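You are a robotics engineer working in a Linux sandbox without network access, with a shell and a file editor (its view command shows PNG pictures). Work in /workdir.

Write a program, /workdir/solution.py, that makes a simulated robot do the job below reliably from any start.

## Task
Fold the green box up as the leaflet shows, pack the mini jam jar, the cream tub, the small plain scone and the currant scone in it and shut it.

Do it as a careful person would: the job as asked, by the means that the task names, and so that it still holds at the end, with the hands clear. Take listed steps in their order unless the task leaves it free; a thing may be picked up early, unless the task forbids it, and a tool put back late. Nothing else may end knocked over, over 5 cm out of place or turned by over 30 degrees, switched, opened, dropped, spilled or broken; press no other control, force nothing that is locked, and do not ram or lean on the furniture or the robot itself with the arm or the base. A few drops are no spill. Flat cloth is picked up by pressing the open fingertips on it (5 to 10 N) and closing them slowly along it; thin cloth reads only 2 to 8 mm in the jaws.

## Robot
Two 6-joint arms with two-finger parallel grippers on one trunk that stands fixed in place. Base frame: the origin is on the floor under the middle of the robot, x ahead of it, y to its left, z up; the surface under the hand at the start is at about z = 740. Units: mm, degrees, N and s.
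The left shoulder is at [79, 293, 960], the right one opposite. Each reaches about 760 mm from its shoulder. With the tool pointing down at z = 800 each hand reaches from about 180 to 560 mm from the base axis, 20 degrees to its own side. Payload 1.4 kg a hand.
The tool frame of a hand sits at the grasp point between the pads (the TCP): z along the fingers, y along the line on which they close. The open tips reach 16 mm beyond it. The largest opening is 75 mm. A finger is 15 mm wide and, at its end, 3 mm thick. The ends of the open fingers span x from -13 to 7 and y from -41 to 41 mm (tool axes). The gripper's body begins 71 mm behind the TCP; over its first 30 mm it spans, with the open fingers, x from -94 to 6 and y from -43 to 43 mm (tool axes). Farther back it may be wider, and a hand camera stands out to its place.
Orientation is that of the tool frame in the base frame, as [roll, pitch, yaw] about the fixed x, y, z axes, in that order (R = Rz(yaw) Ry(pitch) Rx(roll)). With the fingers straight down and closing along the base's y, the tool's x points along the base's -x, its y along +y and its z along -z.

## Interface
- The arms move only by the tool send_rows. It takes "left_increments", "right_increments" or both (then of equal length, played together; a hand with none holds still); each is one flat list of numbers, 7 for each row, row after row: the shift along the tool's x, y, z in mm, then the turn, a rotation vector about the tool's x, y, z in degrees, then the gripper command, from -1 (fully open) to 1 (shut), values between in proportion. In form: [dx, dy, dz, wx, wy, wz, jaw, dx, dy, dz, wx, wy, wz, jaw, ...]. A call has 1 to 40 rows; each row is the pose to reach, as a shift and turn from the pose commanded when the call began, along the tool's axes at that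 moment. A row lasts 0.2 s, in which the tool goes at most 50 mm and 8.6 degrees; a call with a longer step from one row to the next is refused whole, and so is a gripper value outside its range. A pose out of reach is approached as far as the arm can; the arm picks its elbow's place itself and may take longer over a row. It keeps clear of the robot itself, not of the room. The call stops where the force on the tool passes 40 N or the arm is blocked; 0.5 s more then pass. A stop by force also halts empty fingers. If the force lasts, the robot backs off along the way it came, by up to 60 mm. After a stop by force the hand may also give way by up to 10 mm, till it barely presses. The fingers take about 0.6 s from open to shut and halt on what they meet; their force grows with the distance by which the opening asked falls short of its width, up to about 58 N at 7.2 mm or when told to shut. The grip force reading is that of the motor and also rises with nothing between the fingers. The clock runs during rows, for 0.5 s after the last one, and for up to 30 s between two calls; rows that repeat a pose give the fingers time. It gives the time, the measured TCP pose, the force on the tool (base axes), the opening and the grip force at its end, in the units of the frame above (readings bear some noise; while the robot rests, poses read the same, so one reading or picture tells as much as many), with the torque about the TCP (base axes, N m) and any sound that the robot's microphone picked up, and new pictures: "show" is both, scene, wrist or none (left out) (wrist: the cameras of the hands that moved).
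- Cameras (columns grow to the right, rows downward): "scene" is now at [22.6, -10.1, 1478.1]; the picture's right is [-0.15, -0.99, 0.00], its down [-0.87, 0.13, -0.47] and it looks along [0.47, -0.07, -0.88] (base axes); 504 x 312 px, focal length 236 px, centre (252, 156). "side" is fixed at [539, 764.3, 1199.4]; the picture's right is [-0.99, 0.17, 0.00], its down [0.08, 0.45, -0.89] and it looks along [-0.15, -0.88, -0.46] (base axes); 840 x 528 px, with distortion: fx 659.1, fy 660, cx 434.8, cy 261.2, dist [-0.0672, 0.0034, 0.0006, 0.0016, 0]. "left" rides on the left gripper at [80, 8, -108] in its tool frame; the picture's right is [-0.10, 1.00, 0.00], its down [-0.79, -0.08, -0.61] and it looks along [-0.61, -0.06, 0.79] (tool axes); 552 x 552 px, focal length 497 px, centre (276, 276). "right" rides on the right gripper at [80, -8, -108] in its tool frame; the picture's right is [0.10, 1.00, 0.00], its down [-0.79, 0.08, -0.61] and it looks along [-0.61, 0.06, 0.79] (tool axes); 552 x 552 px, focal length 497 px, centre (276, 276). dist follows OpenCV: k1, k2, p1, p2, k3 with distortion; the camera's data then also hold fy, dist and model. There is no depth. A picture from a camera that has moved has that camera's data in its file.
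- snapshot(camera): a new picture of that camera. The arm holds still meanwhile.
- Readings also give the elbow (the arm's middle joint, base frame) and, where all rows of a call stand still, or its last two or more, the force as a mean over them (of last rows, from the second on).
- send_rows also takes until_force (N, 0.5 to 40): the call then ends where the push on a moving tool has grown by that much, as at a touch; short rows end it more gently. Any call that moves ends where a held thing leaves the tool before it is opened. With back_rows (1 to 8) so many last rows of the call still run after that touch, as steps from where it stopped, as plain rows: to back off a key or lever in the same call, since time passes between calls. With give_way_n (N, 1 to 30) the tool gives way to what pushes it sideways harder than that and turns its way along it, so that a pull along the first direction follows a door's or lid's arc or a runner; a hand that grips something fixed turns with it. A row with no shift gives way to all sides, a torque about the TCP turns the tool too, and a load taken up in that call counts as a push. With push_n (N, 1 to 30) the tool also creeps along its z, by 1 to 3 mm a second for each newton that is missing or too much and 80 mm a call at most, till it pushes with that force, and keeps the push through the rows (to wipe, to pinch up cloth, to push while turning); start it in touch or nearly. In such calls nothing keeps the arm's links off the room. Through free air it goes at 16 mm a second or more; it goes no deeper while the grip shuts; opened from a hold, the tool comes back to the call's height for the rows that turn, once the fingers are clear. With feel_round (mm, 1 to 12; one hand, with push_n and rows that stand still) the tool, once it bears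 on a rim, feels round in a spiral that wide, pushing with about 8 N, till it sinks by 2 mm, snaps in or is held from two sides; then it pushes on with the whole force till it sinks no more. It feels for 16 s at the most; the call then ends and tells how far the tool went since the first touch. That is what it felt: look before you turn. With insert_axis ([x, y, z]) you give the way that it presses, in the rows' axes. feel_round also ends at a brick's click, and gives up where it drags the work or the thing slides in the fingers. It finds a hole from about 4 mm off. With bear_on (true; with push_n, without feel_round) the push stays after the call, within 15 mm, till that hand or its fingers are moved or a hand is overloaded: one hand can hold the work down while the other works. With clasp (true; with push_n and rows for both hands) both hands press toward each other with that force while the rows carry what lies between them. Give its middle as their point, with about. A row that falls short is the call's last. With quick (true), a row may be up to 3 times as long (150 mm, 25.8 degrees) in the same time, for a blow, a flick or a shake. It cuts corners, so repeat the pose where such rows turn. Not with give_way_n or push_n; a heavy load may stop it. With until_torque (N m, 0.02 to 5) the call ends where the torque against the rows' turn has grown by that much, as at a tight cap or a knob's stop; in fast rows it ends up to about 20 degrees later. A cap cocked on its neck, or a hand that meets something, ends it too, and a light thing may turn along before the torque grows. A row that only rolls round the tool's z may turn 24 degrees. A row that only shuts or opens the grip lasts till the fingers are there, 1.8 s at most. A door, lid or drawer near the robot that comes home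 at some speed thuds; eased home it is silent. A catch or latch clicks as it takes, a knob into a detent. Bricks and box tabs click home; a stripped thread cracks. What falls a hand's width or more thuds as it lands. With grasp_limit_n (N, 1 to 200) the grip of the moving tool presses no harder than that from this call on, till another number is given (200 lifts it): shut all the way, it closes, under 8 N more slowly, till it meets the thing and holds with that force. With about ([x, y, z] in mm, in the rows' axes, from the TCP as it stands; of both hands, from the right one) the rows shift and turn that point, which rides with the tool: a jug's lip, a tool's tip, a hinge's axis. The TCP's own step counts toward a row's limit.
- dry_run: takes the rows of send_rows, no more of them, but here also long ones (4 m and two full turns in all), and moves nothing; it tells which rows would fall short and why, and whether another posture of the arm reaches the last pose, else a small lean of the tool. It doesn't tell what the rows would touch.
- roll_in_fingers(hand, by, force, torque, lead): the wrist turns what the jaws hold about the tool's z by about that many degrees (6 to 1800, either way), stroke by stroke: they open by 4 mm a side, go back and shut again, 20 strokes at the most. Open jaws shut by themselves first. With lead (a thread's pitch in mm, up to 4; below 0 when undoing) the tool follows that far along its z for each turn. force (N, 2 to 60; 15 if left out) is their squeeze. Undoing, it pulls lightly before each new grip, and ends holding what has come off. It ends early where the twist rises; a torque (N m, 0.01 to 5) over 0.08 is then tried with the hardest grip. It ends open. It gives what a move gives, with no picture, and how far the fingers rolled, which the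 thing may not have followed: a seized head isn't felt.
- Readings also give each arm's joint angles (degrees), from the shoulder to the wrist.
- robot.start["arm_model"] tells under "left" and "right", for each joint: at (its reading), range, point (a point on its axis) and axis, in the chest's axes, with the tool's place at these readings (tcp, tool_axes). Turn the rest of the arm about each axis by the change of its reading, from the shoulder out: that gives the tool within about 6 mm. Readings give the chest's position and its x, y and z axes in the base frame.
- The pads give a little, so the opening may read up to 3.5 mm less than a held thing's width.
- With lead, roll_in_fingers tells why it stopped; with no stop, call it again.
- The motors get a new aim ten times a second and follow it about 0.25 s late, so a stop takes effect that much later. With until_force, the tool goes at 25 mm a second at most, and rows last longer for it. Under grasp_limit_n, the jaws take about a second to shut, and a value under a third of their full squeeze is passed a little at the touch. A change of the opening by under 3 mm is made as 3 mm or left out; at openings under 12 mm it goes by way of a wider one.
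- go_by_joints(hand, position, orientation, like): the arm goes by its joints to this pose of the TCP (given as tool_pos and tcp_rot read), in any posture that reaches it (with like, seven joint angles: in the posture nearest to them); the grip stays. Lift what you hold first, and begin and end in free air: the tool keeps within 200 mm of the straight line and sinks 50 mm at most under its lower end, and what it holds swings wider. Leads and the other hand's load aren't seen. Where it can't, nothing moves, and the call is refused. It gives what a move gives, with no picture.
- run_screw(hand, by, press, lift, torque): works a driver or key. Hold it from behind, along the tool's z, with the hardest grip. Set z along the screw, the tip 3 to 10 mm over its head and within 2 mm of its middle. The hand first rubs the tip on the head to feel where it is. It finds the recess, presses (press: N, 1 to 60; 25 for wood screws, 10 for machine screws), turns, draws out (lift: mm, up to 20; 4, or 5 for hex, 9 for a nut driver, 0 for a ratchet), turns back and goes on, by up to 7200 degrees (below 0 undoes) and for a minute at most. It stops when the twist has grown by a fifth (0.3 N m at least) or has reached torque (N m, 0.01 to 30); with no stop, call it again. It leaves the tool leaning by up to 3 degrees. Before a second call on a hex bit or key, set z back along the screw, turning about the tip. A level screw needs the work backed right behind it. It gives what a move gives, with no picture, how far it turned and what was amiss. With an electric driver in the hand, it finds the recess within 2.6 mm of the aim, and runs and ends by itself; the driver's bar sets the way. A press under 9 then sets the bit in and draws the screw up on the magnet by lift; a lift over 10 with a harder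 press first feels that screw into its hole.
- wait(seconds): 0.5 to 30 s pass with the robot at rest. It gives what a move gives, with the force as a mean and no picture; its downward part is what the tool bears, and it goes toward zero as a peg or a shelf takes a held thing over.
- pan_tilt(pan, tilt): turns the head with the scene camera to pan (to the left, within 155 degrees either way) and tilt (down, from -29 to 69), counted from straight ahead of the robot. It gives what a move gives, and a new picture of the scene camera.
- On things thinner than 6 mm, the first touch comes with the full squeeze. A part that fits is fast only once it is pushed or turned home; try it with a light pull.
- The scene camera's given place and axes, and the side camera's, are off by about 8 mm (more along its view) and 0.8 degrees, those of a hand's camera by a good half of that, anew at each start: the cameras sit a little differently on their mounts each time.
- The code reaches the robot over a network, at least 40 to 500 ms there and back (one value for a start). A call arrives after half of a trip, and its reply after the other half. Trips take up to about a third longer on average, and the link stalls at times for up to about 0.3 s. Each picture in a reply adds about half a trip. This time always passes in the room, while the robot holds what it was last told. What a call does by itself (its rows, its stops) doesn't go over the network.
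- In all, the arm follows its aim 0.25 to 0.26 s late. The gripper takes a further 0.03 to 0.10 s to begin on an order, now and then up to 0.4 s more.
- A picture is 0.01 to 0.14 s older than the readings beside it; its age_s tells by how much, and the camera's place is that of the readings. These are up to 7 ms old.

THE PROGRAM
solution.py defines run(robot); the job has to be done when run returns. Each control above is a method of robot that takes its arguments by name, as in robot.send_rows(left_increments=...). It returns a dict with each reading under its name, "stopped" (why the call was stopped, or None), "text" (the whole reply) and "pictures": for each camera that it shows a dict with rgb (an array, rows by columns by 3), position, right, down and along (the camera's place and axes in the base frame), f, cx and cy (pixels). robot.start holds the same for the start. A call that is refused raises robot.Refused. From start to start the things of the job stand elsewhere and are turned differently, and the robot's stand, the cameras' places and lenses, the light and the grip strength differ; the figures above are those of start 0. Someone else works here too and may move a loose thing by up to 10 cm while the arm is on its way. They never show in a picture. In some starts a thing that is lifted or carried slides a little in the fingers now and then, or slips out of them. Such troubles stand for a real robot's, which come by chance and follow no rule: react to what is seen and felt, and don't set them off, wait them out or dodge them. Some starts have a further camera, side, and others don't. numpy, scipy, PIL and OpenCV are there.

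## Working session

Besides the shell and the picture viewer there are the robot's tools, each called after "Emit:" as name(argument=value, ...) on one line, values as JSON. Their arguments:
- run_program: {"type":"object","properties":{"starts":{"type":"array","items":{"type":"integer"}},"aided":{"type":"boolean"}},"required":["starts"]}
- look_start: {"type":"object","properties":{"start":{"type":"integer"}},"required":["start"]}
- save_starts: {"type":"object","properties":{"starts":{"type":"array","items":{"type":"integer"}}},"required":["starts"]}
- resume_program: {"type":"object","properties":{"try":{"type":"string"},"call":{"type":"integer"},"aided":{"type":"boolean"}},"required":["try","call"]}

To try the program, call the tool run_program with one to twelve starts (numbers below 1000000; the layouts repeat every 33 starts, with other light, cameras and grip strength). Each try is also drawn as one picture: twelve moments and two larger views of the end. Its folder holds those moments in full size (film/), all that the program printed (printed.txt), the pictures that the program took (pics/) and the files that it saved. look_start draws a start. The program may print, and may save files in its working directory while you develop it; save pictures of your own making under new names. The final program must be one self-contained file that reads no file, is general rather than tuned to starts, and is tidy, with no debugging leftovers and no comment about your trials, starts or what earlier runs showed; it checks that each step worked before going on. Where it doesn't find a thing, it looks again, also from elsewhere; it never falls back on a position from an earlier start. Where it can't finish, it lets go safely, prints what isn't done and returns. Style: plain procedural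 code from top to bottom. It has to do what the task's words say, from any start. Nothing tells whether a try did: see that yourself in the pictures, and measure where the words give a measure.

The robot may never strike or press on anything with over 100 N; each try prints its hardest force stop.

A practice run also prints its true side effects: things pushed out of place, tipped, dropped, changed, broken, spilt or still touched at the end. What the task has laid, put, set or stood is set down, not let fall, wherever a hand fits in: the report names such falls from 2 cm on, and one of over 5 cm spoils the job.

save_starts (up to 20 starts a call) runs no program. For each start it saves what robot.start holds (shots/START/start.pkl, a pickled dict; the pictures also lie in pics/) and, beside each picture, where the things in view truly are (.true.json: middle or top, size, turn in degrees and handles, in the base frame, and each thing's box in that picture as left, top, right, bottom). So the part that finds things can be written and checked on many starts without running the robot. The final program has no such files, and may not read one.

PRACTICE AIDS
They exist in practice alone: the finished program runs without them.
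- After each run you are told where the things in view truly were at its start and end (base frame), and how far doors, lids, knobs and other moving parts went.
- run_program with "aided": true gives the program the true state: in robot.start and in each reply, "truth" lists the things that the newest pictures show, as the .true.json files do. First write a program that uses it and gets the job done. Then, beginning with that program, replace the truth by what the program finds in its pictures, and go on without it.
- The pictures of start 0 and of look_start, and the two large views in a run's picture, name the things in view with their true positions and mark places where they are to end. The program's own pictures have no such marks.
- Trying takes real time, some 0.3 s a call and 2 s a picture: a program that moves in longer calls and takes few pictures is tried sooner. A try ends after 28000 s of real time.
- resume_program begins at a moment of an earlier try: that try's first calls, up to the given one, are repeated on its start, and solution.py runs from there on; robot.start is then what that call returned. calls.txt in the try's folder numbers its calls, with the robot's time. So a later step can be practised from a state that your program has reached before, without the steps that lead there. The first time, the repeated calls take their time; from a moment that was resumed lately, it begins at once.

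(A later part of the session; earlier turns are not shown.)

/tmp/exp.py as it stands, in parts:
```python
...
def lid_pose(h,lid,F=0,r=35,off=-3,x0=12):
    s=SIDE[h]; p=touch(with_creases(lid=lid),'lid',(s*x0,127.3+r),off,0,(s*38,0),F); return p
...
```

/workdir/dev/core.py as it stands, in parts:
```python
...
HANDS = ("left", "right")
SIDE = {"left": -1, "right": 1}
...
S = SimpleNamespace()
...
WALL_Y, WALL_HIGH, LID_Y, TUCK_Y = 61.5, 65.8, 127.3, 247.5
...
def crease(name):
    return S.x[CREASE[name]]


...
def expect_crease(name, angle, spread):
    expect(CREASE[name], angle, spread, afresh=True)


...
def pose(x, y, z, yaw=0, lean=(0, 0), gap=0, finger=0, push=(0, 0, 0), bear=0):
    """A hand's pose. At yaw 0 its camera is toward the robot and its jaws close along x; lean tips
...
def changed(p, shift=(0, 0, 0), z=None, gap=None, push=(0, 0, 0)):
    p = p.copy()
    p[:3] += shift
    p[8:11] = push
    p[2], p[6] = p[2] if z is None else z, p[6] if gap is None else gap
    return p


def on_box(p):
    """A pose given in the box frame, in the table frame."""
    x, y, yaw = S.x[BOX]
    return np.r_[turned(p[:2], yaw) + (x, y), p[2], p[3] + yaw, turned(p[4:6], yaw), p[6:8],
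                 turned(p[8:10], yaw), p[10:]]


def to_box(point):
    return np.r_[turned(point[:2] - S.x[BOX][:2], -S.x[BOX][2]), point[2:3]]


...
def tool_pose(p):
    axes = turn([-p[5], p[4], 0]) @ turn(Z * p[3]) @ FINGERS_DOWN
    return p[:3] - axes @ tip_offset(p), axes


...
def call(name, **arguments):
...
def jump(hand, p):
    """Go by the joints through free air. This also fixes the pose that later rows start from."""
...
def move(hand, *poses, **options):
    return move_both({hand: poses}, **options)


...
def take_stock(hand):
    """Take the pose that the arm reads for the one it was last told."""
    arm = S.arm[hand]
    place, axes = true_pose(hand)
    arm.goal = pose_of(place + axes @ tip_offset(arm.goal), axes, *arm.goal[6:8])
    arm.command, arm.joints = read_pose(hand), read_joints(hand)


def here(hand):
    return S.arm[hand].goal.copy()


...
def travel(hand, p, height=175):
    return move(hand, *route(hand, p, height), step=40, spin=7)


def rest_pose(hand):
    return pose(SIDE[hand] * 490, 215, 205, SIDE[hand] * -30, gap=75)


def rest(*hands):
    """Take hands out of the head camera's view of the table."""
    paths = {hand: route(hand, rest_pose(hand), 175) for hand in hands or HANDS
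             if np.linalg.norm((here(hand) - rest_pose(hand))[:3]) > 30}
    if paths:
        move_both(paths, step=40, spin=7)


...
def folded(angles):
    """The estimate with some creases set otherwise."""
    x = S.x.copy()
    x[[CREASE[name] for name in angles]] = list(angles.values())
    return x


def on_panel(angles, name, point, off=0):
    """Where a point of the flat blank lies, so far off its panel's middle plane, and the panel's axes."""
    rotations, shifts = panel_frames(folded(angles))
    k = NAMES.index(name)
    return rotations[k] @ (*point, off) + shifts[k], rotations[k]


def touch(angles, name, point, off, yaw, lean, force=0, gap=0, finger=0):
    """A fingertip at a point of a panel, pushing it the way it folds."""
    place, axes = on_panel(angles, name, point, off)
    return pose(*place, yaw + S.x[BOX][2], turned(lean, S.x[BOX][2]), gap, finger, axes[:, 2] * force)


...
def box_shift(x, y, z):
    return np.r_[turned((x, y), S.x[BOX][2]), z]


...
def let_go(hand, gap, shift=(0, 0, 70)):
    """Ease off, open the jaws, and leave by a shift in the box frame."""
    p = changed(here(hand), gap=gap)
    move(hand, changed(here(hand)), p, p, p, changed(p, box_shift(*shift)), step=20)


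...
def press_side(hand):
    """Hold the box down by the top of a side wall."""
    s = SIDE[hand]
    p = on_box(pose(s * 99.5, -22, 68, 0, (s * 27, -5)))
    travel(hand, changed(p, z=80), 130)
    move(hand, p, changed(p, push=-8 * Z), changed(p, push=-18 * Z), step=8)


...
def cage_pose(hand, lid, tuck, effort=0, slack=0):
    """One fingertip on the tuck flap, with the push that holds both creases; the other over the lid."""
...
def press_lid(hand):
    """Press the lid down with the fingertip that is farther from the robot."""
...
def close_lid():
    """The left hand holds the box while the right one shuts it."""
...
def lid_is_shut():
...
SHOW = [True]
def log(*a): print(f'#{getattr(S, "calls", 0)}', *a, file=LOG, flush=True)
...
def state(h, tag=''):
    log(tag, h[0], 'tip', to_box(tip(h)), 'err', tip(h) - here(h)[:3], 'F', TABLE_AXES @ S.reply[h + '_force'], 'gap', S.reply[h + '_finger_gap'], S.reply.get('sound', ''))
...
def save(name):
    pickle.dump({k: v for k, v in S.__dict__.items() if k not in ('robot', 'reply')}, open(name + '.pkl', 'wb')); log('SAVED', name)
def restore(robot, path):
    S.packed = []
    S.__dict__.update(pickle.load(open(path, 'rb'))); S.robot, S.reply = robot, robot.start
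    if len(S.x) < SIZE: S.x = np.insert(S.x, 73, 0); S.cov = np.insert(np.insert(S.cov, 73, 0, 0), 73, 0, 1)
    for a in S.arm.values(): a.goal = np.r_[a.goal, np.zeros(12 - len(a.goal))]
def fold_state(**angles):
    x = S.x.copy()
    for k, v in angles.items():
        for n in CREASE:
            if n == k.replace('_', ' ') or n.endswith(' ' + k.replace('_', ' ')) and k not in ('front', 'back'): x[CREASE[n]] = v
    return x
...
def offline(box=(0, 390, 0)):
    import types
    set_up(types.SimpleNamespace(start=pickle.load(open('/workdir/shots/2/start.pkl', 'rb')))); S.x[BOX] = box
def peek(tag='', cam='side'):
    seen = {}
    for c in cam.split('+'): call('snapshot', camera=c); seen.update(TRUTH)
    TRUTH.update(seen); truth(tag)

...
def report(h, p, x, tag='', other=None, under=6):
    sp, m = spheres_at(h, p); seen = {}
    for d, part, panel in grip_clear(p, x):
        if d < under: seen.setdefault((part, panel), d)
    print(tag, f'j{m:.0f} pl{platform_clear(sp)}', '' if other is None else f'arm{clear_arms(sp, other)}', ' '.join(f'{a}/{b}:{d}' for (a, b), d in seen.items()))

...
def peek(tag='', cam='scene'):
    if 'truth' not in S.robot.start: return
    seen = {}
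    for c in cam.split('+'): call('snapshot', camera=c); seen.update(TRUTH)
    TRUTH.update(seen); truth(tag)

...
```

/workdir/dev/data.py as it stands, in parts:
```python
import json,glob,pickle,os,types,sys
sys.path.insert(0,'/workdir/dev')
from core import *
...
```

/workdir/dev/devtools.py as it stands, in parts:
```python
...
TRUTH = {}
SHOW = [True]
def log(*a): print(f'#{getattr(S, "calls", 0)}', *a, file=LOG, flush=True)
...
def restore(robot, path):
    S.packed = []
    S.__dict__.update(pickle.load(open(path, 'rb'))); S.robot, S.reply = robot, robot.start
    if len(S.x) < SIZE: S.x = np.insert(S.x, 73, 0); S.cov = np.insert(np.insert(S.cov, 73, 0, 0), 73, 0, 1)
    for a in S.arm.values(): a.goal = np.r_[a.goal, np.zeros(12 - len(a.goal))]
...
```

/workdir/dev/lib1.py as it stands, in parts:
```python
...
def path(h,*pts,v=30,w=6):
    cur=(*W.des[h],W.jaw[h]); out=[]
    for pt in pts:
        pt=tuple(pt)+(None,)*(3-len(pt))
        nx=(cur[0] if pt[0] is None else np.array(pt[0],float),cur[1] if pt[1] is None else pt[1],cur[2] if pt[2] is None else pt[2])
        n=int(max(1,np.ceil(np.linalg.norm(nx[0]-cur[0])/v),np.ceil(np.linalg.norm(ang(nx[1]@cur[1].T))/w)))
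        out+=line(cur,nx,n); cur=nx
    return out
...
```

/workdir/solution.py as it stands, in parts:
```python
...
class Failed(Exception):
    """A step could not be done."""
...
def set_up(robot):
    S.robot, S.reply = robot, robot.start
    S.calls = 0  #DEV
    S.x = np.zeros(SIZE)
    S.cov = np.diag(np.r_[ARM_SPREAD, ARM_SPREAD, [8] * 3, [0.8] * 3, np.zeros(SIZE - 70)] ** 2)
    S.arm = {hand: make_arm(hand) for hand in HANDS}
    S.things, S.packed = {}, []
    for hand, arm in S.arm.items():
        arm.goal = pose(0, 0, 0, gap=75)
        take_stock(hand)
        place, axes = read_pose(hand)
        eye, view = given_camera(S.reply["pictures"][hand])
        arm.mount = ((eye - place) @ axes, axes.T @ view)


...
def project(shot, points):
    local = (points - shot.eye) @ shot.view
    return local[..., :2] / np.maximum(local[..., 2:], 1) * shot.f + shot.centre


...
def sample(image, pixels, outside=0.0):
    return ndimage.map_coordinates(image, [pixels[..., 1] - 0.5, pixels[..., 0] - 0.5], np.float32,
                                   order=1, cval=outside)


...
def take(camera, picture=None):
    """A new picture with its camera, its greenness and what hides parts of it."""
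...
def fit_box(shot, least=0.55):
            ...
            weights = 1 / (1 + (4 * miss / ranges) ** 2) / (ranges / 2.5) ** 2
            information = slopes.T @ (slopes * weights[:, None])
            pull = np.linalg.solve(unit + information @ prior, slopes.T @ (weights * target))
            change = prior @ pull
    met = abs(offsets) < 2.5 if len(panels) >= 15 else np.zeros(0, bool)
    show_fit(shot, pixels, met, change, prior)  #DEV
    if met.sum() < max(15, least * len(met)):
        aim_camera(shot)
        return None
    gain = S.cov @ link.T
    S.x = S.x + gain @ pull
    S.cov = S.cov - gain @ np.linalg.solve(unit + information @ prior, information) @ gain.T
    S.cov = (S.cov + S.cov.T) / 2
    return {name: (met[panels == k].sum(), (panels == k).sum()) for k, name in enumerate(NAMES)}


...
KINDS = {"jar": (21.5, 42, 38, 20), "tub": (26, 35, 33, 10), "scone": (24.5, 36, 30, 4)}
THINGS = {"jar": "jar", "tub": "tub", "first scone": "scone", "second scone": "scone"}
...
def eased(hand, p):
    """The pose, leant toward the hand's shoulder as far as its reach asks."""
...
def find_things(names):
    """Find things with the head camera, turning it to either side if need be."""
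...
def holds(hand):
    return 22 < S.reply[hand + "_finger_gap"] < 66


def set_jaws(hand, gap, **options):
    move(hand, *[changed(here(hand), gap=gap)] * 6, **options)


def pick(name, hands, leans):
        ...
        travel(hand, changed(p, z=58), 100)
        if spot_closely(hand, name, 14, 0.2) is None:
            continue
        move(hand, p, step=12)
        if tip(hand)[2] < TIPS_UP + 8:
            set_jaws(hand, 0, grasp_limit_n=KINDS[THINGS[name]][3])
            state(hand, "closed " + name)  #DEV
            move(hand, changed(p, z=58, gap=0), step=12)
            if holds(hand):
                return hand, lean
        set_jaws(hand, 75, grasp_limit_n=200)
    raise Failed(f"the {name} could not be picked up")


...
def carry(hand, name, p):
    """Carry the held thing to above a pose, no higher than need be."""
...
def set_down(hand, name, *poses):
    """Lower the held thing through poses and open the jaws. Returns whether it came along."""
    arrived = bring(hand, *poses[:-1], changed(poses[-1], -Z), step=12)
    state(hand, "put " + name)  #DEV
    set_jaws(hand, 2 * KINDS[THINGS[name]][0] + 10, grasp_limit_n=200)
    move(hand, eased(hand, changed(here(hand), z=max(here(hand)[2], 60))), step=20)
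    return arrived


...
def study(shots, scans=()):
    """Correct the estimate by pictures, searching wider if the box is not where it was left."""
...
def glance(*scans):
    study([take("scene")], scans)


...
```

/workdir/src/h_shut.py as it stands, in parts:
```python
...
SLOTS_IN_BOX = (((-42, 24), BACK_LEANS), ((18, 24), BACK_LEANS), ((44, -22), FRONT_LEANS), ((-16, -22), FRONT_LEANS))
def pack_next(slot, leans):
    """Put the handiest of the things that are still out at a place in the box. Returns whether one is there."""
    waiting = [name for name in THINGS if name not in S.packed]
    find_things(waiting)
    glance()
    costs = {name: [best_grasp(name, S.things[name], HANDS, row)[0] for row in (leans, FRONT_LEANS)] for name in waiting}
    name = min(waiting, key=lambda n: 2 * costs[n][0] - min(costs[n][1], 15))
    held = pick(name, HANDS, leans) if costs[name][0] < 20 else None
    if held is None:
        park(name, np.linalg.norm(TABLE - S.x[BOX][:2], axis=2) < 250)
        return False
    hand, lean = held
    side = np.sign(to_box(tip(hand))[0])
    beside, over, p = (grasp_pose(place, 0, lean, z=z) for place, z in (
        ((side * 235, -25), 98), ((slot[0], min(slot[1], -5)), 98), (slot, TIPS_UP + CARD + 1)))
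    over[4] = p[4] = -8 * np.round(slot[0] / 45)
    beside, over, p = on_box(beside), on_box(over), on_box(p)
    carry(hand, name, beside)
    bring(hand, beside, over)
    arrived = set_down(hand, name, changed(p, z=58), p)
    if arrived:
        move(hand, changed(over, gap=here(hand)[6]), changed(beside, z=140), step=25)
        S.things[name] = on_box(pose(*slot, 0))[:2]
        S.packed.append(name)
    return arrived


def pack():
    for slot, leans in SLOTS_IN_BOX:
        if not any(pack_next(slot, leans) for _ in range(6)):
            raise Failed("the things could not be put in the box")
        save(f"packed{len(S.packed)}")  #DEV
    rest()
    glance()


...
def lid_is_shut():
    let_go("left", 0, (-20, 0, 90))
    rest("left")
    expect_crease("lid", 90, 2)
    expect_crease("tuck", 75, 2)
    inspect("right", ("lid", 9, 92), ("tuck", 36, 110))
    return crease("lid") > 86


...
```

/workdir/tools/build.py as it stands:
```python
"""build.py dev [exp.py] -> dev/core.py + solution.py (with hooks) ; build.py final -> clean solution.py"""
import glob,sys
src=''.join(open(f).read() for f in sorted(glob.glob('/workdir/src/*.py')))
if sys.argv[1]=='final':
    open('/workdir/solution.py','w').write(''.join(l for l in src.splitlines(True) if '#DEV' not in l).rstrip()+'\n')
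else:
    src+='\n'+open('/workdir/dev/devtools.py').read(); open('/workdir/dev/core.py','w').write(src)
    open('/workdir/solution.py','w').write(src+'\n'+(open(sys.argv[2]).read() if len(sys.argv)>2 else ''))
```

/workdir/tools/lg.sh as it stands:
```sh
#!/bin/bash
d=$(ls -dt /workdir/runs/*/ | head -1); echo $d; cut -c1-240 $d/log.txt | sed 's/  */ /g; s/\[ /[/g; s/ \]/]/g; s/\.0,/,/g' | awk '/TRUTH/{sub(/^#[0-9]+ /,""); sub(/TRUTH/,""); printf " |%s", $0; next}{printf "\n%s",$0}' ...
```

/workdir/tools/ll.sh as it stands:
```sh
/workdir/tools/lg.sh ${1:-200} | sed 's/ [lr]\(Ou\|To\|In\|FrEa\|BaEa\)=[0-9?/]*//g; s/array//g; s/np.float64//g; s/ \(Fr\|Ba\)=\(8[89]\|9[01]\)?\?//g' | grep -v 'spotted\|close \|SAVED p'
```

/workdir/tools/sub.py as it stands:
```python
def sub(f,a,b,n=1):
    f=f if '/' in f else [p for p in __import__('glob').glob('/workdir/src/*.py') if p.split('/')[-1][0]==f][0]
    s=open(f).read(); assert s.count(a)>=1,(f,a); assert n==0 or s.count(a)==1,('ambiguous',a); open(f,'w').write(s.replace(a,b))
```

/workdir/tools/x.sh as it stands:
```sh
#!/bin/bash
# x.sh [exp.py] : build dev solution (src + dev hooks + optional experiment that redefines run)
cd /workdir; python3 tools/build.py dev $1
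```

View /workdir/view/a.png

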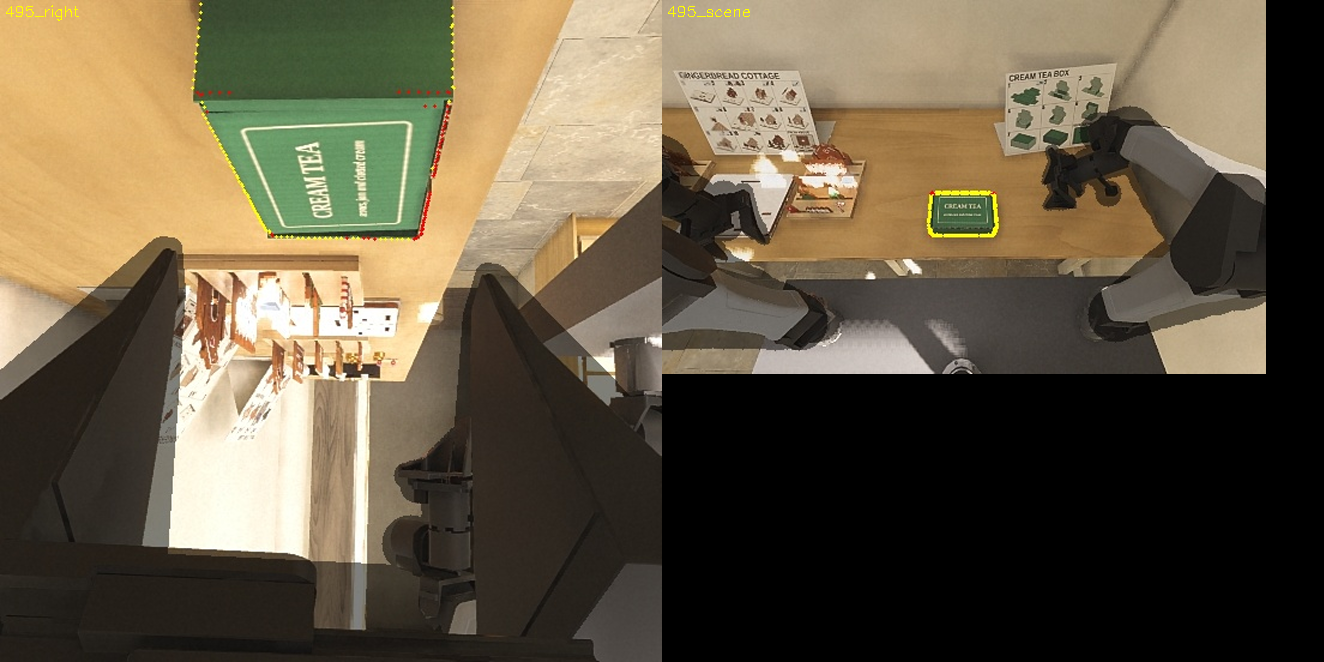

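```bash
cd /workdir && python3 - <<'E'
import sys; sys.path.insert(0,'tools')
from sub import sub
sub('h','''    lids = np.linspace(max(lid, 0), 74, 16)[1:]''','''    lids = np.linspace(max(lid, 0), 72, 16)[1:]''')
sub('h','''    S.arm[hand].goal = p
    expect_crease("lid", 76, 3)
''','''    S.arm[hand].goal = p
    move(hand, lid_pose(hand, 73, 10, 2, p[6] + 4), step=5)
    state(hand, "over"); peek("", "scene+" + hand)  #DEV
    expect_crease("lid", 77, 3)
''')
sub('h','''def enter_tuck(hand):''','''def lid_pose(hand, angle, lean, force=0, gap=75):
    """The fingertip that is farther from the robot on the lid."""
    s = SIDE[hand]
    return touch({"lid": angle}, "lid", (s * 35, LID_Y + 82), -1.5, s * 90, (s * 12, -lean), force, gap, s)


def enter_tuck(hand):''')
sub('h','''    """Press the lid down with the fingertip that is farther from the robot."""
    s = SIDE[hand]
    for angle, lean, force in ((crease("lid"), 24, 2), (84, 12, 3), (90, 8, 4), (90, 8, 9)):
        move(hand, touch({"lid": angle}, "lid", (s * 35, LID_Y + 85), -1.5, s * 90, (s * 12, -lean), force, 75, s), step=5)
        state(hand, angle); peek("", "scene+" + hand)  #DEV
    let_go(hand, 75, (s * 40, -20, 100))''','''    for angle, force in ((crease("lid"), 2), (85, 3), (90, 4), (90, 9)):
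        move(hand, lid_pose(hand, angle, 8, force), step=5)
        state(hand, angle); peek("", "scene+" + hand)  #DEV
    let_go(hand, 75, (SIDE[hand] * 40, -20, 100))''')
sub('h','''touch({}, "lid", (35, LID_Y + 85), -25, 90, (12, -24), 0, 75, 1), 170)''','''lid_pose("right", crease("lid") - 12, 8), 170)''')
E
cat > exp/e9.py <<'E'
def run(robot):
    restore(robot,'/workdir/runs/082_start2/wings.pkl'); SHOW[0]=False
    for h in HANDS:
        take_stock(h); jump(h, changed(rest_pose(h), 10*Z))
    press_side('left'); log(lid_is_shut()); close_lid(); rest(); call('wait',seconds=10); peek('end')
E
tools/x.sh exp/e9.py; tail -1 runs/082_start2/calls.txt
cat > /tmp/t.py <<'E'
import sys; sys.path.insert(0,'/workdir/dev')
from core import *
for bx in (-100,0,60):
  offline((bx,386,0))
  S.x[:]=fold_state(front=90,back=90,outer=90,top=90,inner=90,front_ear=90,back_ear=90,wing=96,tuck=57,lid=53)
  hand='right'
  def at(lid, below=0, force=0):
        edge, axes = on_panel({"lid": lid}, "tuck", (SIDE[hand] * 30, 307.8))
        p = on_box(pose(0, 0, 0, SIDE[hand] * 90, (SIDE[hand] * 12, -42)))
        way = on_panel({"lid": lid}, "lid", (0, 0))[1][:, 2]
        return changed(p, edge - p[:3] + 20 * tool_pose(p)[1][:, 2] - (7 + below) * Z, push=-way * force)
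  report(hand,changed(at(53, 8), box_shift(40, -45, 0)),S.x,'pre')
  for a in (53,30,10,-14): report(hand,at(a),folded({'lid':a}),f'{bx} {a} {to_box(at(a)[:3])}')
E
python3 /tmp/t.py
```

```text
495 968.4 s snapshot
pre j51 pl12  
-100 53 [ 26.2 -77.9  97.6] j53 pl56  tip/Tu:-4 finger/Tu:-3
-100 30 [ 26.2 -45.5 153.1] j55 pl111  tip/Tu:-4 finger/Tu:-3
-100 10 [ 26.2  -1.6 187.8] j58 pl167  tip/Tu:-4 finger/Tu:-3
-100 -14 [ 26.2  62.7 206.6] j55 pl231  tip/Tu:-4 finger/Tu:-3
pre j30 pl12  
0 53 [ 26.2 -77.9  97.6] j43 pl56  tip/Tu:-4 finger/Tu:-3
0 30 [ 26.2 -45.5 153.1] j51 pl111  tip/Tu:-4 finger/Tu:-3
0 10 [ 26.2  -1.6 187.8] j60 pl167  tip/Tu:-4 finger/Tu:-3
0 -14 [ 26.2  62.7 206.6] j67 pl231  tip/Tu:-4 finger/Tu:-3
pre j17 pl12  
60 53 [ 26.2 -77.9  97.6] j29 pl56  tip/Tu:-4 finger/Tu:-3
60 30 [ 26.2 -45.5 153.1] j39 pl111  tip/Tu:-4 finger/Tu:-3
60 10 [ 26.2  -1.6 187.8] j49 pl167  tip/Tu:-4 finger/Tu:-3
60 -14 [ 26.2  62.7 206.6] j61 pl231  tip/Tu:-4 finger/Tu:-3
```

```bash
cd /workdir && python3 - <<'E'
import sys; sys.path.insert(0,'tools')
from sub import sub
sub('h','''changed(at(lid, 8), box_shift(40, -45, 0)), 150)
    move(hand, at(lid, 8), step=15)''','''changed(at(lid, 12), box_shift(40, -32, 0)), 170)
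    move(hand, at(lid, 12), step=15)''')
E
tools/x.sh exp/e9.py
```

```text
(no output)
```

Emit:
resume_program(try="082_start2", call=495, aided=true)

```text
start 2: the program ran to its end; ended at 1049 s after 33 calls; force stops 0; side effects: none; picture: runs/084_start2/film.png
truly, at the start (base frame, mm): green box middle [388.0, -44.0, 742.0], turned -90.0 degrees; mini jam jar middle [568.0, -282.0, 761.0], turned -25.0 degrees; green box inside top [392.0, -44.0, 743.0], turned -90.0 degrees; cream tub middle [515.0, -431.0, 757.0], turned -10.0 degrees; small plain scone middle [658.0, 192.0, 758.0], turned 87.0 degrees; currant scone middle [363.0, 282.0, 758.0], turned 44.0 degrees; green box right front ear middle [295.0, -171.0, 742.0], turned to -0.0 degrees (shut 90.0, open 0.0); green box left front ear middle [295.0, 84.0, 742.0], turned to -0.0 degrees (shut 90.0, open 0.0); green box right outer wall middle [389.0, -180.0, 742.0], turned to 0.0 degrees (shut 90.0, open 0.0); green box right wall top middle [389.0, -216.0, 742.0], turned to -0.0 degrees (shut 90.0, open 0.0); green box right inner wall middle [389.0, -252.0, 742.0], turned to -0.0 degrees (shut 90.0, open 0.0); green box front wall middle [294.0, -44.0, 742.0], turned to -0.0 degrees (shut 90.0, open 0.0); green box left outer wall middle [388.0, 93.0, 742.0], turned to 0.0 degrees (shut 90.0, open 0.0); green box right back ear middle [482.0, -171.0, 742.0], turned to -0.0 degrees (shut 90.0, open 0.0); green box left wall top middle [388.0, 129.0, 742.0], turned to -0.0 degrees (shut 90.0, open 0.0); green box left inner wall middle [388.0, 165.0, 742.0], turned to -0.0 degrees (shut 90.0, open 0.0)
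truly, at the end (base frame, mm): green box middle [383.0, -6.0, 741.0], turned -89.0 degrees; mini jam jar middle [407.0, -28.0, 764.0], turned -28.0 degrees; small plain scone middle [405.0, 38.0, 761.0], turned 101.0 degrees; currant scone middle [357.0, 11.0, 761.0], turned 77.0 degrees; gingerbread fence middle [399.0, 468.0, 770.0], turned -90.0 degrees; red door biscuit middle [399.0, 551.0, 777.0], turned -90.0 degrees; striped candy cane middle [399.0, 384.0, 786.0], turned -90.0 degrees; flat-topped fir biscuit middle [449.0, 518.0, 785.0], turned -90.0 degrees; pointed fir biscuit middle [449.0, 422.0, 791.0], turned -90.0 degrees; gingerbread side wall middle [499.0, 501.0, 784.0], turned -90.0 degrees; gingerbread chimney middle [499.0, 387.0, 784.0], turned -90.0 degrees; slotted biscuit stand middle [499.0, 470.0, 751.0], turned -90.0 degrees; gingerbread roof panel middle [549.0, 470.0, 798.0], turned -90.0 degrees; iced cake board middle [439.0, 760.0, 749.0], turned -90.0 degrees; doorway gable middle [599.0, 470.0, 815.0], turned -90.0 degrees
truly, parts that move: green box right front ear turns from 90 (shut) to 0 (open) degrees: -0 at the start, -0 to 89.6 on the way, 89.5 at the end; green box left front ear turns from 90 (shut) to 0 (open) degrees: -0 at the start, -0 to 90 on the way, 89.8 at the end; green box right outer wall turns from 90 (shut) to 0 (open) degrees: 0 at the start, 0 to 89.6 on the way, 89.6 at the end; green box right wall top turns from 90 (shut) to 0 (open) degrees: -0 at the start, -0 to 83.1 on the way, 83.1 at the end; green box right inner wall turns from 90 (shut) to 0 (open) degrees: -0 at the start, -0 to 96.3 on the way, 96.2 at the end; green box front wall turns from 90 (shut) to 0 (open) degrees: -0 at the start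, -0 to 89.6 on the way, 89.4 at the end; green box left outer wall turns from 90 (shut) to 0 (open) degrees: 0 at the start, 0 to 90.4 on the way, 89.6 at the end; green box right back ear turns from 90 (shut) to 0 (open) degrees: -0 at the start, -0 to -0 on the way, -0 at the end
```

```bash
cd /workdir && tools/ll.sh 70 | sed 's/(\[[^]]*\]), (\[[^]]*\])//; s/[lr]Wi=9. //g'
```

```text
/workdir/runs/084_start2/
#415 aligned [-6.8 3. 0.] [('lid', 90, 90), ('tuck', 75, 84)]
#415 CMP [-1.5 387.2 1.2] d[-7.5 4.2 0.2]/91 Li=92 Tu=85/89 lWi=96? rWi=99/95
#415 True
#419 92.30012760793672 r tip [36.7 -22.9 67.6] err [1.8 -3.4 0.8] F [1.6 -0.5 6.] gap 74.9  | Li=91 Tu=88 (6, 383, 741, 1, 0)
#422 85 r tip [38.6 -27.2 68.4] err [3.7 -8.3 -8.9] F [-1.4 1.2 -1.8] gap 75.1  | Li=91 Tu=88 (6, 383, 741, 1, 0)
#425 90 r tip [38.9 -27.8 67.3] err [4.1 -8.3 -2.8] F [-1.5 -0.1 9.2] gap 74.9  | Li=92 Tu=88 (6, 383, 741, 1, 0)
#428 90 r tip [39.4 -28.1 66.8] err [4.6 -8.6 -3.3] F [2.8 -1.9 12.3] gap 75.1  | Li=92 Tu=88 (6, 383, 741, 1, 0)
#436 aligned [-4.5 4.5 -1.] [('lid', 90, 90), ('tuck', 75, 84)]
#436 CMP [-0.8 387.5 1.2] d[-6.8 4.5 0.2] Li=92 Tu=85/88 lWi=96? rWi=99/95 |end  (6, 383, 741, 1, 0)
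```

```bash
cd /workdir
cat > exp/e9.py <<'E'
def run(robot):
    restore(robot,'/workdir/runs/082_start2/tuck.pkl'); SHOW[0]=False
    hand='right'
    travel(hand, changed(lid_pose(hand,-15,30),z=250), 250)
    move(hand, *[touch({"lid": a}, "lid", (35, LID_Y + 95), -1.5, 90, (12, -np.interp(a,(0,50),(-12,8))), 1.5, 75, 1) for a in (-15,10,30,50,65,80,88)], step=12); peek('forced')
    let_go(hand,75,(40,-20,100))
    log(lid_is_shut()); close_lid(); rest(); call('wait',seconds=10); peek('end')
E
tools/x.sh exp/e9.py
```

```text
(no output)
```

Emit:
resume_program(try="082_start2", call=429, aided=true)

```text
start 2: the program crashed; ended at 893 s after 1 calls; force stops 0; side effects: tea box flap is still touched; tea box left roll is still touched; picture: runs/085_start2/film.png
truly, at the start (base frame, mm): green box middle [388.0, -44.0, 742.0], turned -90.0 degrees; mini jam jar middle [568.0, -282.0, 761.0], turned -25.0 degrees; green box inside top [392.0, -44.0, 743.0], turned -90.0 degrees; cream tub middle [515.0, -431.0, 757.0], turned -10.0 degrees; small plain scone middle [658.0, 192.0, 758.0], turned 87.0 degrees; currant scone middle [363.0, 282.0, 758.0], turned 44.0 degrees; green box right front ear middle [295.0, -171.0, 742.0], turned to -0.0 degrees (shut 90.0, open 0.0); green box left front ear middle [295.0, 84.0, 742.0], turned to -0.0 degrees (shut 90.0, open 0.0); green box right outer wall middle [389.0, -180.0, 742.0], turned to 0.0 degrees (shut 90.0, open 0.0); green box right wall top middle [389.0, -216.0, 742.0], turned to -0.0 degrees (shut 90.0, open 0.0); green box right inner wall middle [389.0, -252.0, 742.0], turned to -0.0 degrees (shut 90.0, open 0.0); green box front wall middle [294.0, -44.0, 742.0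], turned to -0.0 degrees (shut 90.0, open 0.0); green box left outer wall middle [388.0, 93.0, 742.0], turned to 0.0 degrees (shut 90.0, open 0.0); green box right back ear middle [482.0, -171.0, 742.0], turned to -0.0 degrees (shut 90.0, open 0.0); green box left wall top middle [388.0, 129.0, 742.0], turned to -0.0 degrees (shut 90.0, open 0.0); green box left inner wall middle [388.0, 165.0, 742.0], turned to -0.0 degrees (shut 90.0, open 0.0)
truly, at the end (base frame, mm): green box middle [383.0, -5.0, 741.0], turned -89.0 degrees; mini jam jar middle [407.0, -27.0, 764.0], turned -28.0 degrees; green box inside top [387.0, -5.0, 743.0], turned -89.0 degrees; cream tub middle [358.0, -51.0, 760.0], turned 5.0 degrees; small plain scone middle [404.0, 39.0, 761.0], turned 101.0 degrees; currant scone middle [356.0, 12.0, 761.0], turned 80.0 degrees; green box left wall top middle [381.0, 94.0, 808.0], turned to 81.8 degrees (shut 90.0, open 0.0); green box tuck flap middle [425.0, -4.0, 944.0], turned to 58.2 degrees (shut 90.0, open 0.0); green box left outer wall middle [381.0, 98.0, 775.0], turned to 90.4 degrees (shut 90.0, open 0.0); green box left inner wall middle [381.0, 91.0, 776.0], turned to 97.5 degrees (shut 90.0, open 0.0); green box left lid wing middle [421.0, 85.0, 869.0], turned to 95.6 degrees (shut 90.0, open 0.0); green box lid middle [447.0, -4.0, 867.0], turned to -1.3 degrees (shut 90.0, open 0.0); green box front wall middle [321.0, -6.0, 774.0], turned to 89.5 degrees (shut 90.0, open 0.0); green box right lid wing middle [424.0, -94.0, 869.0], turned to 95.5 degrees (shut 90.0, open 0.0); green box back wall middle [445.0, -4.0, 775.0], turned to 89.2 degrees (shut 90.0, open 0.0); green box right wall top middle [384.0, -105.0, 808.0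], turned to 82.9 degrees (shut 90.0, open 0.0)
truly, parts that move: green box right front ear turns from 90 (shut) to 0 (open) degrees: -0 at the start, -0 to 89.5 on the way, 89.5 at the end; green box left front ear turns from 90 (shut) to 0 (open) degrees: -0 at the start, -0 to 90 on the way, 90 at the end; green box right outer wall turns from 90 (shut) to 0 (open) degrees: 0 at the start, 0 to 89.6 on the way, 89.6 at the end; green box right wall top turns from 90 (shut) to 0 (open) degrees: -0 at the start, -0 to 82.9 on the way, 82.9 at the end; green box right inner wall turns from 90 (shut) to 0 (open) degrees: -0 at the start, -0 to 96.5 on the way, 96.5 at the end; green box front wall turns from 90 (shut) to 0 (open) degrees: -0 at the start, -0 to 89.5 on the way, 89.5 at the end; green box left outer wall turns from 90 (shut) to 0 (open) degrees: 0 at the start, 0 to 90.4 on the way, 90.4 at the end; green box right back ear turns from 90 (shut) to 0 (open) degrees: -0 at the start, -0 to 89.5 on the way, 89.5 at the end
Traceback (most recent call last):
  File "solution.py", line 2089, in run
    move(hand, *[touch({"lid": a}, "lid", (35, LID_Y + 95), -1.5, 90, (12, -np.interp(a,(0,50),(-12,8))), 1.5, 75, 1) for a in (-15,10,30,50,65,80,88)], step=12); peek('forced')
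    ~~~~^^^^^^^^^^^^^^^^^^^^^^^^^^^^^^^^^^^^^^^^^^^^^^^^^^^^^^^^^^^^^^^^^^^^^^^^^^^^^^^^^^^^^^^^^^^^^^^^^^^^^^^^^^^^^^^^^^^^^^^^^^^^^^^^^^^^^^^^^^^^^^^^^^^^^^^^^
  File "solution.py", line 440, in move
    return move_both({hand: poses}, **options)
  File "solution.py", line 417, in move_both
    plans = {hand: plan_rows(hand, poses, step, spin) for hand, poses in paths.items()}
                   ~~~~~~~~~^^^^^^^^^^^^^^^^^^^^^^^^^
  File "solution.py", line 402, in plan_rows
    raise Failed(f"the {hand} hand does not reach {p[:3].round()}")
<run_path>.Failed: the right hand does not reach [ 31. 478. 171.]
```

```bash
cd /workdir && tools/ll.sh 70 | sed 's/(\[[^]]*\]), (\[[^]]*\])//; s/[lr]Wi=9. //g'
```

```text
/workdir/runs/085_start2/
                   ~~~~~~~~~^^^^^^^^^^^^^^^^^^^^^^^^^
  File "solution.py", line 402, in plan_rows
    raise Failed(f"the {hand} hand does not reach {p[:3].round()}")
<run_path>.Failed: the right hand does not reach [ 31. 478. 171.]
```

```bash
cd /workdir && cat > exp/e9.py <<'E'
def run(robot):
    restore(robot,'/workdir/runs/082_start2/tuck.pkl'); SHOW[0]=False
    hand='right'; s=1
    p = changed(cage_pose(hand, crease('lid'), crease('tuck')), gap=55)
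    travel(hand, changed(p, box_shift(s * 60, -110, 0), z=238), 238)
    move(hand, changed(p, z=238), p, step=15)
    move(hand, *[cage_pose(hand, a, t, 1, 3) for a, t in ((8,68),(16,78),(25,82),(35,82),(45,80),(55,75))], step=8); peek('caged', 'scene+right')
    p = here(hand)
    p[:3], p[7] = p[:3] + tool_pose(p)[1][:, 1] * p[7] * p[6], -p[7]
    S.arm[hand].goal = p
    expect_crease('lid', 58, 3)
    press_lid(hand)
    log(lid_is_shut()); save('open'); close_lid(); rest(); call('wait',seconds=10); peek('end')
E
tools/x.sh exp/e9.py
```

```text
(no output)
```

Emit:
resume_program(try="082_start2", call=429, aided=true)

```text
start 2: the program ran to its end; ended at 1039 s after 90 calls; force stops 0; side effects: none; picture: runs/086_start2/film.png
truly, at the start (base frame, mm): green box middle [388.0, -44.0, 742.0], turned -90.0 degrees; mini jam jar middle [568.0, -282.0, 761.0], turned -25.0 degrees; green box inside top [392.0, -44.0, 743.0], turned -90.0 degrees; cream tub middle [515.0, -431.0, 757.0], turned -10.0 degrees; small plain scone middle [658.0, 192.0, 758.0], turned 87.0 degrees; currant scone middle [363.0, 282.0, 758.0], turned 44.0 degrees; green box right front ear middle [295.0, -171.0, 742.0], turned to -0.0 degrees (shut 90.0, open 0.0); green box left front ear middle [295.0, 84.0, 742.0], turned to -0.0 degrees (shut 90.0, open 0.0); green box right outer wall middle [389.0, -180.0, 742.0], turned to 0.0 degrees (shut 90.0, open 0.0); green box right wall top middle [389.0, -216.0, 742.0], turned to -0.0 degrees (shut 90.0, open 0.0); green box right inner wall middle [389.0, -252.0, 742.0], turned to -0.0 degrees (shut 90.0, open 0.0); green box front wall middle [294.0, -44.0, 742.0], turned to -0.0 degrees (shut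 90.0, open 0.0); green box left outer wall middle [388.0, 93.0, 742.0], turned to 0.0 degrees (shut 90.0, open 0.0); green box right back ear middle [482.0, -171.0, 742.0], turned to -0.0 degrees (shut 90.0, open 0.0); green box left wall top middle [388.0, 129.0, 742.0], turned to -0.0 degrees (shut 90.0, open 0.0); green box left inner wall middle [388.0, 165.0, 742.0], turned to -0.0 degrees (shut 90.0, open 0.0)
truly, at the end (base frame, mm): green box middle [384.0, -6.0, 741.0], turned -88.0 degrees; mini jam jar middle [408.0, -27.0, 764.0], turned -27.0 degrees; cream tub middle [361.0, -52.0, 760.0], turned 5.0 degrees; small plain scone middle [405.0, 39.0, 761.0], turned 101.0 degrees; currant scone middle [357.0, 10.0, 761.0], turned 81.0 degrees; red door biscuit middle [399.0, 551.0, 777.0], turned -90.0 degrees; gingerbread fence middle [399.0, 468.0, 770.0], turned -90.0 degrees; striped candy cane middle [399.0, 384.0, 786.0], turned -90.0 degrees; flat-topped fir biscuit middle [449.0, 518.0, 785.0], turned -90.0 degrees; pointed fir biscuit middle [449.0, 422.0, 791.0], turned -90.0 degrees; gingerbread side wall middle [499.0, 501.0, 784.0], turned -90.0 degrees; gingerbread chimney middle [499.0, 387.0, 784.0], turned -90.0 degrees; slotted biscuit stand middle [499.0, 470.0, 751.0], turned -90.0 degrees; gingerbread roof panel middle [549.0, 470.0, 798.0], turned -90.0 degrees; iced cake board middle [439.0, 760.0, 749.0], turned -90.0 degrees; doorway gable middle [599.0, 470.0, 815.0], turned -90.0 degrees
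truly, parts that move: green box right front ear turns from 90 (shut) to 0 (open) degrees: -0 at the start, -0 to 89.6 on the way, 89.5 at the end; green box left front ear turns from 90 (shut) to 0 (open) degrees: -0 at the start, -0 to 90 on the way, 89.8 at the end; green box right outer wall turns from 90 (shut) to 0 (open) degrees: 0 at the start, 0 to 89.6 on the way, 89.6 at the end; green box right wall top turns from 90 (shut) to 0 (open) degrees: -0 at the start, -0 to 83 on the way, 83 at the end; green box right inner wall turns from 90 (shut) to 0 (open) degrees: -0 at the start, -0 to 96.4 on the way, 96.3 at the end; green box front wall turns from 90 (shut) to 0 (open) degrees: -0 at the start, -0 to 90.9 on the way, 89.2 at the end; green box left outer wall turns from 90 (shut) to 0 (open) degrees: 0 at the start, 0 to 90.4 on the way, 89.6 at the end; green box right back ear turns from 90 (shut) to 0 (open) degrees: -0 at the start, -0 to 89.6 on the way, 89.6 at the end
```

```bash
cd /workdir && tools/ll.sh 70 | sed 's/(\[[^]]*\]), (\[[^]]*\])//; s/[lr]Wi=9. //g'
```

```text
/workdir/runs/086_start2/
 |caged  Li=49 Tu=85 (5, 383, 741, 1, 0)
#435 58.0 r tip [35.8 -10.5 113.6] err [0.9 -5.5 0.2] F [3.4 -4.6 2.3] gap 75.1  | Li=58 Tu=65 (5, 383, 741, 1, 0)
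#438 85 r tip [36.5 -19.6 75.6] err [1.6 -1. -2.] F [-0.2 1.1 5.6] gap 75.1  | Li=85 Tu=55 (5, 383, 741, 1, 0)
#441 90 r tip [36.4 -20.2 74.2] err [1.5 -1. 3.7] F [0.3 -0.3 8.] gap 75.1  | Li=86 Tu=50 (5, 383, 741, 1, 0)
#444 90 r tip [37.4 -20. 72.9] err [2.5 -0.8 2.4] F [1. -0.4 11.7] gap 75.1  | Li=87 Tu=47 (5, 383, 741, 1, 0)
#452 aligned [-6.8 3.8 -1.] [('lid', 90, 51), ('tuck', 75, 66)]
#452 CMP [-2. 385.5 0.8] d[-7. 2.5 -0.2] Li=46/54 Tu=66/51 lWi=96? rWi=99/95
#452 False
#452 SAVED open |lifted  Li=-8 Tu=46 (5, 383, 741, 1, 0)
#463 aligned [-6. 6. -1.] [('lid', 2, 12), ('tuck', 66, 66)]
#463 CMP [-1.5 386.2 1.1] d[-6.5 3.2 0.1]/91 Li=11 Tu=66/47 rWi=99/95
#463 SAVED tuck
#466 () r tip [35.4 -1. 188.1] err [0.4 -1.6 0.5] F [-1.3 2.3 1.9] gap 45.7  | Li=20 Tu=63 (6, 383, 741, 1, 0)
#468 () r tip [35.4 -9.2 179.4] err [0.4 -1.4 0.7] F [-0.7 1.9 1.9] gap 42.7  | Li=24 Tu=71 (6, 383, 741, 1, 0)
#470 () r tip [35.9 -15.7 170.2] err [0.9 -1. 0.7] F [-0.4 1.5 4.9] gap 42.8  | Li=29 Tu=78 (6, 383, 741, 1, 0)
#472 () r tip [36.2 -21. 162.] err [1.2 -0.9 1.9] F [-1.7 0.6 2.9] gap 40.0  | Li=32 Tu=84 (6, 383, 741, 1, 0)
#474 () r tip [36.5 -27.1 150.6] err [1.6 -2.8 -0.1] F [-1.5 0.1 4.5] gap 37.1  | Li=38 Tu=92 (6, 383, 741, 1, 0)
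#476 () r tip [36.6 -30.9 145.] err [1.6 -1.8 1.7] F [-0.2 -0.4 4.8] gap 37.1  | Li=41 Tu=94 (6, 383, 741, 1, 0)
#478 () r tip [36.3 -36.2 133.8] err [1.3 -2.8 -1.9] F [1. -2.3 4.4] gap 37.1  | Li=47 Tu=99 (6, 383, 741, 1, 0)
#480 () r tip [36.3 -40.2 125.7] err [1.4 -3.3 -2.2] F [0.3 -2.6 5.6] gap 37.1  | Li=51 Tu=100 (6, 383, 741, 1, 0)
#482 () r tip [36.2 -42.3 118.7] err [1.2 -2.4 -1.3] F [1. -3.7 4.6] gap 37.1  | Li=55 Tu=102 (6, 383, 741, 1, 0)
#484 () r tip [36. -44.3 110.3] err [1. -2.2 -1.9] F [1.5 -4. 5.2] gap 37.1  | Li=60 Tu=104 (6, 383, 741, 1, 0)
#486 () r tip [36.1 -46. 103.6] err [1.1 -0.9 -0.9] F [-1.6 -0.8 1.6] gap 37.1  | Li=63 Tu=106 (6, 383, 741, 1, 0)
#488 () r tip [35.9 -46.4 98.] err [0.8 1. 1.3] F [-0.1 -2.3 3.3] gap 40.3  | Li=66 Tu=106 (6, 383, 741, 1, 0)
#490 () r tip [36. -48.5 88.4] err [1. 0.7 -0.4] F [0.6 -3.5 4.3] gap 40.3  | Li=71 Tu=107 (6, 384, 741, 1, 0)
#492 () r tip [35.9 -49.4 82.3] err [0.8 2.5 1.4] F [1.4 -3.9 2.6] gap 43.6  | Li=74 Tu=105 (6, 384, 741, 2, 0)
#494 () r tip [35.8 -51. 74.2] err [0.8 3.1 1.4] F [0.7 -2.7 2.] gap 46.6  | Li=77 Tu=102 (6, 384, 741, 2, 0)
#495 SAVED entered
#496 over r tip [34.2 -15.9 92.3] err [-0.8 -1.3 -2.] F [-0.1 -1.1 0.1] gap 49.7  | Li=76 Tu=100 (6, 384, 741, 2, 0)
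#499 77.0 r tip [36.4 -12. 88.7] err [1.3 4.4 -0.1] F [-3.7 4.9 1.1] gap 74.9  | Li=76 Tu=100 (6, 384, 741, 2, 0)
#502 85 r tip [36.4 -16.3 76.3] err [1.3 2.2 -1.3] F [1.6 1.2 3.5] gap 74.9  | Li=85 Tu=94 (6, 384, 741, 2, 0)
#505 90 r tip [36.3 -16.7 67.7] err [1.2 2.4 -2.8] F [0.2 1. 4.1] gap 74.9  | Li=91 Tu=89 (6, 384, 741, 2, 0)
#508 90 r tip [37. -17.2 66.8] err [2. 1.9 -3.6] F [-0.3 3.9 8.6] gap 75.1  | Li=91 Tu=89 (6, 384, 741, 2, 0)
#516 aligned [-7.5 6. 0.] [('lid', 90, 90), ('tuck', 75, 84)]
#516 CMP [-1.8 387.6 2.7] d[-7.8 3.6 0.7] Li=91 Tu=85/89 lWi=96? rWi=99/95 |end  (6, 384, 741, 2, 0)
```

```bash
cd /workdir && python3 - <<'E'
import sys; sys.path.insert(0,'tools')
from sub import sub
sub('h','expect_crease("tuck", 75, 2)','expect_crease("tuck", 66, 2)')
s=open('src/h_shut.py').read()
a=s.index('def run(robot):')
s=s[:a]+'''# ---------------------------------------------------------------- the job

def withdraw(hand):
    """Put back what a hand carries, let go and get clear."""
    if S.held and S.held[0] == hand:
        _, name, p = S.held
        carry(hand, name, p)
        set_down(hand, name, p)
    p = changed(here(hand), gap=max(here(hand)[6], 35))
    move(hand, changed(here(hand)), p, p, p, eased(hand, changed(p, z=max(p[2], 170))), step=20, grasp_limit_n=200)
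    rest(hand)


def run(robot):
    set_up(robot)
    steps = {"laid out": get_ready, "folded": fold_box, "packed": pack, "shut": shut}
    try:
        for name, step in list(steps.items()):
            step()
            del steps[name]
            save(name.replace(" ", "_"))  #DEV
    except (Failed, robot.Refused) as trouble:
        print(f"Not done: the box is not {', '.join(steps)}. Reason: {trouble}.")
        note_failure()  #DEV
        for hand in HANDS:
            try:
                withdraw(hand)
            except (Failed, robot.Refused):
                print(f"The {hand} hand could not get clear.")
'''
open('src/h_shut.py','w').write(s)
sub('c','S.things, S.packed = {}, []','S.things, S.packed, S.held = {}, [], None')
sub('f','''            if holds(hand):
                return hand, lean''','''            if holds(hand):
                S.held = hand, name, p
                return hand, lean''')
sub('f','''    set_jaws(hand, 2 * KINDS[THINGS[name]][0] + 10, grasp_limit_n=200)
''','''    set_jaws(hand, 2 * KINDS[THINGS[name]][0] + 10, grasp_limit_n=200)
    S.held = None
''')
sub('h','''def pack():
    for slot, leans in SLOTS_IN_BOX:
        if not any(pack_next(slot, leans) for _ in range(6)):
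            raise Failed("the things could not be put in the box")
        save(f"packed{len(S.packed)}")  #DEV
    rest()
    glance()
''','''def filled(slot):
    """Whether the head camera sees something other than green card at a place in the box."""
    rest()
    shot = take("scene")
    study([shot])
    points = [on_box(pose(slot[0] + x, slot[1] + y, 33))[:3] for x in range(-12, 13, 4) for y in range(-8, 13, 4)]
    log("filled", np.mean(sample(shot.green, project(shot, np.array(points))) < 0.11))  #DEV
    return np.mean(sample(shot.green, project(shot, np.array(points))) < 0.11) > 0.5


def pack():
    for slot, leans in SLOTS_IN_BOX:
        for _ in range(6):
            name = pack_next(slot, leans)
            if filled(slot) and name:
                break
        else:
            raise Failed("the things could not be put in the box")
        S.things[name] = on_box(pose(*slot, 0))[:2]
        S.packed.append(name)
        save(f"packed{len(S.packed)}")  #DEV
''')
sub('h','''Returns whether one is there."""''','''Returns its name."""''')
sub('h','''    find_things(waiting)
    glance()
''','''    find_things(waiting)
''')
sub('h','''< 250)
        return False''','''< 250)
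        return None''')
sub('h','''    arrived = set_down(hand, name, changed(p, z=58), p)
    if arrived:
        move(hand, changed(over, gap=here(hand)[6]), changed(beside, z=140), step=25)
        S.things[name] = on_box(pose(*slot, 0))[:2]
        S.packed.append(name)
    return arrived
''','''    if set_down(hand, name, changed(p, z=58), p):
        move(hand, changed(over, gap=here(hand)[6]), changed(beside, z=140), step=25)
    return name
''')
sub('h','''def pack():
''','''def pack():
    rest()
    glance()
''')
E
cat >> dev/devtools.py <<'E'

def note_failure():
    import traceback
    log('FAILED', traceback.format_exc().splitlines()[-1], [f'{f.name}:{f.lineno}' for f in traceback.extract_tb(__import__('sys').exc_info()[2])]); save('failed')
E
sed -i 's/^SHOW = \[True\]/SHOW = [False]/; s/    S.packed = \[\]/    S.packed, S.held = [], None/' dev/devtools.py
tools/x.sh; python3 -c "import ast;ast.parse(open('solution.py').read())"
```

```text
(no output)
```

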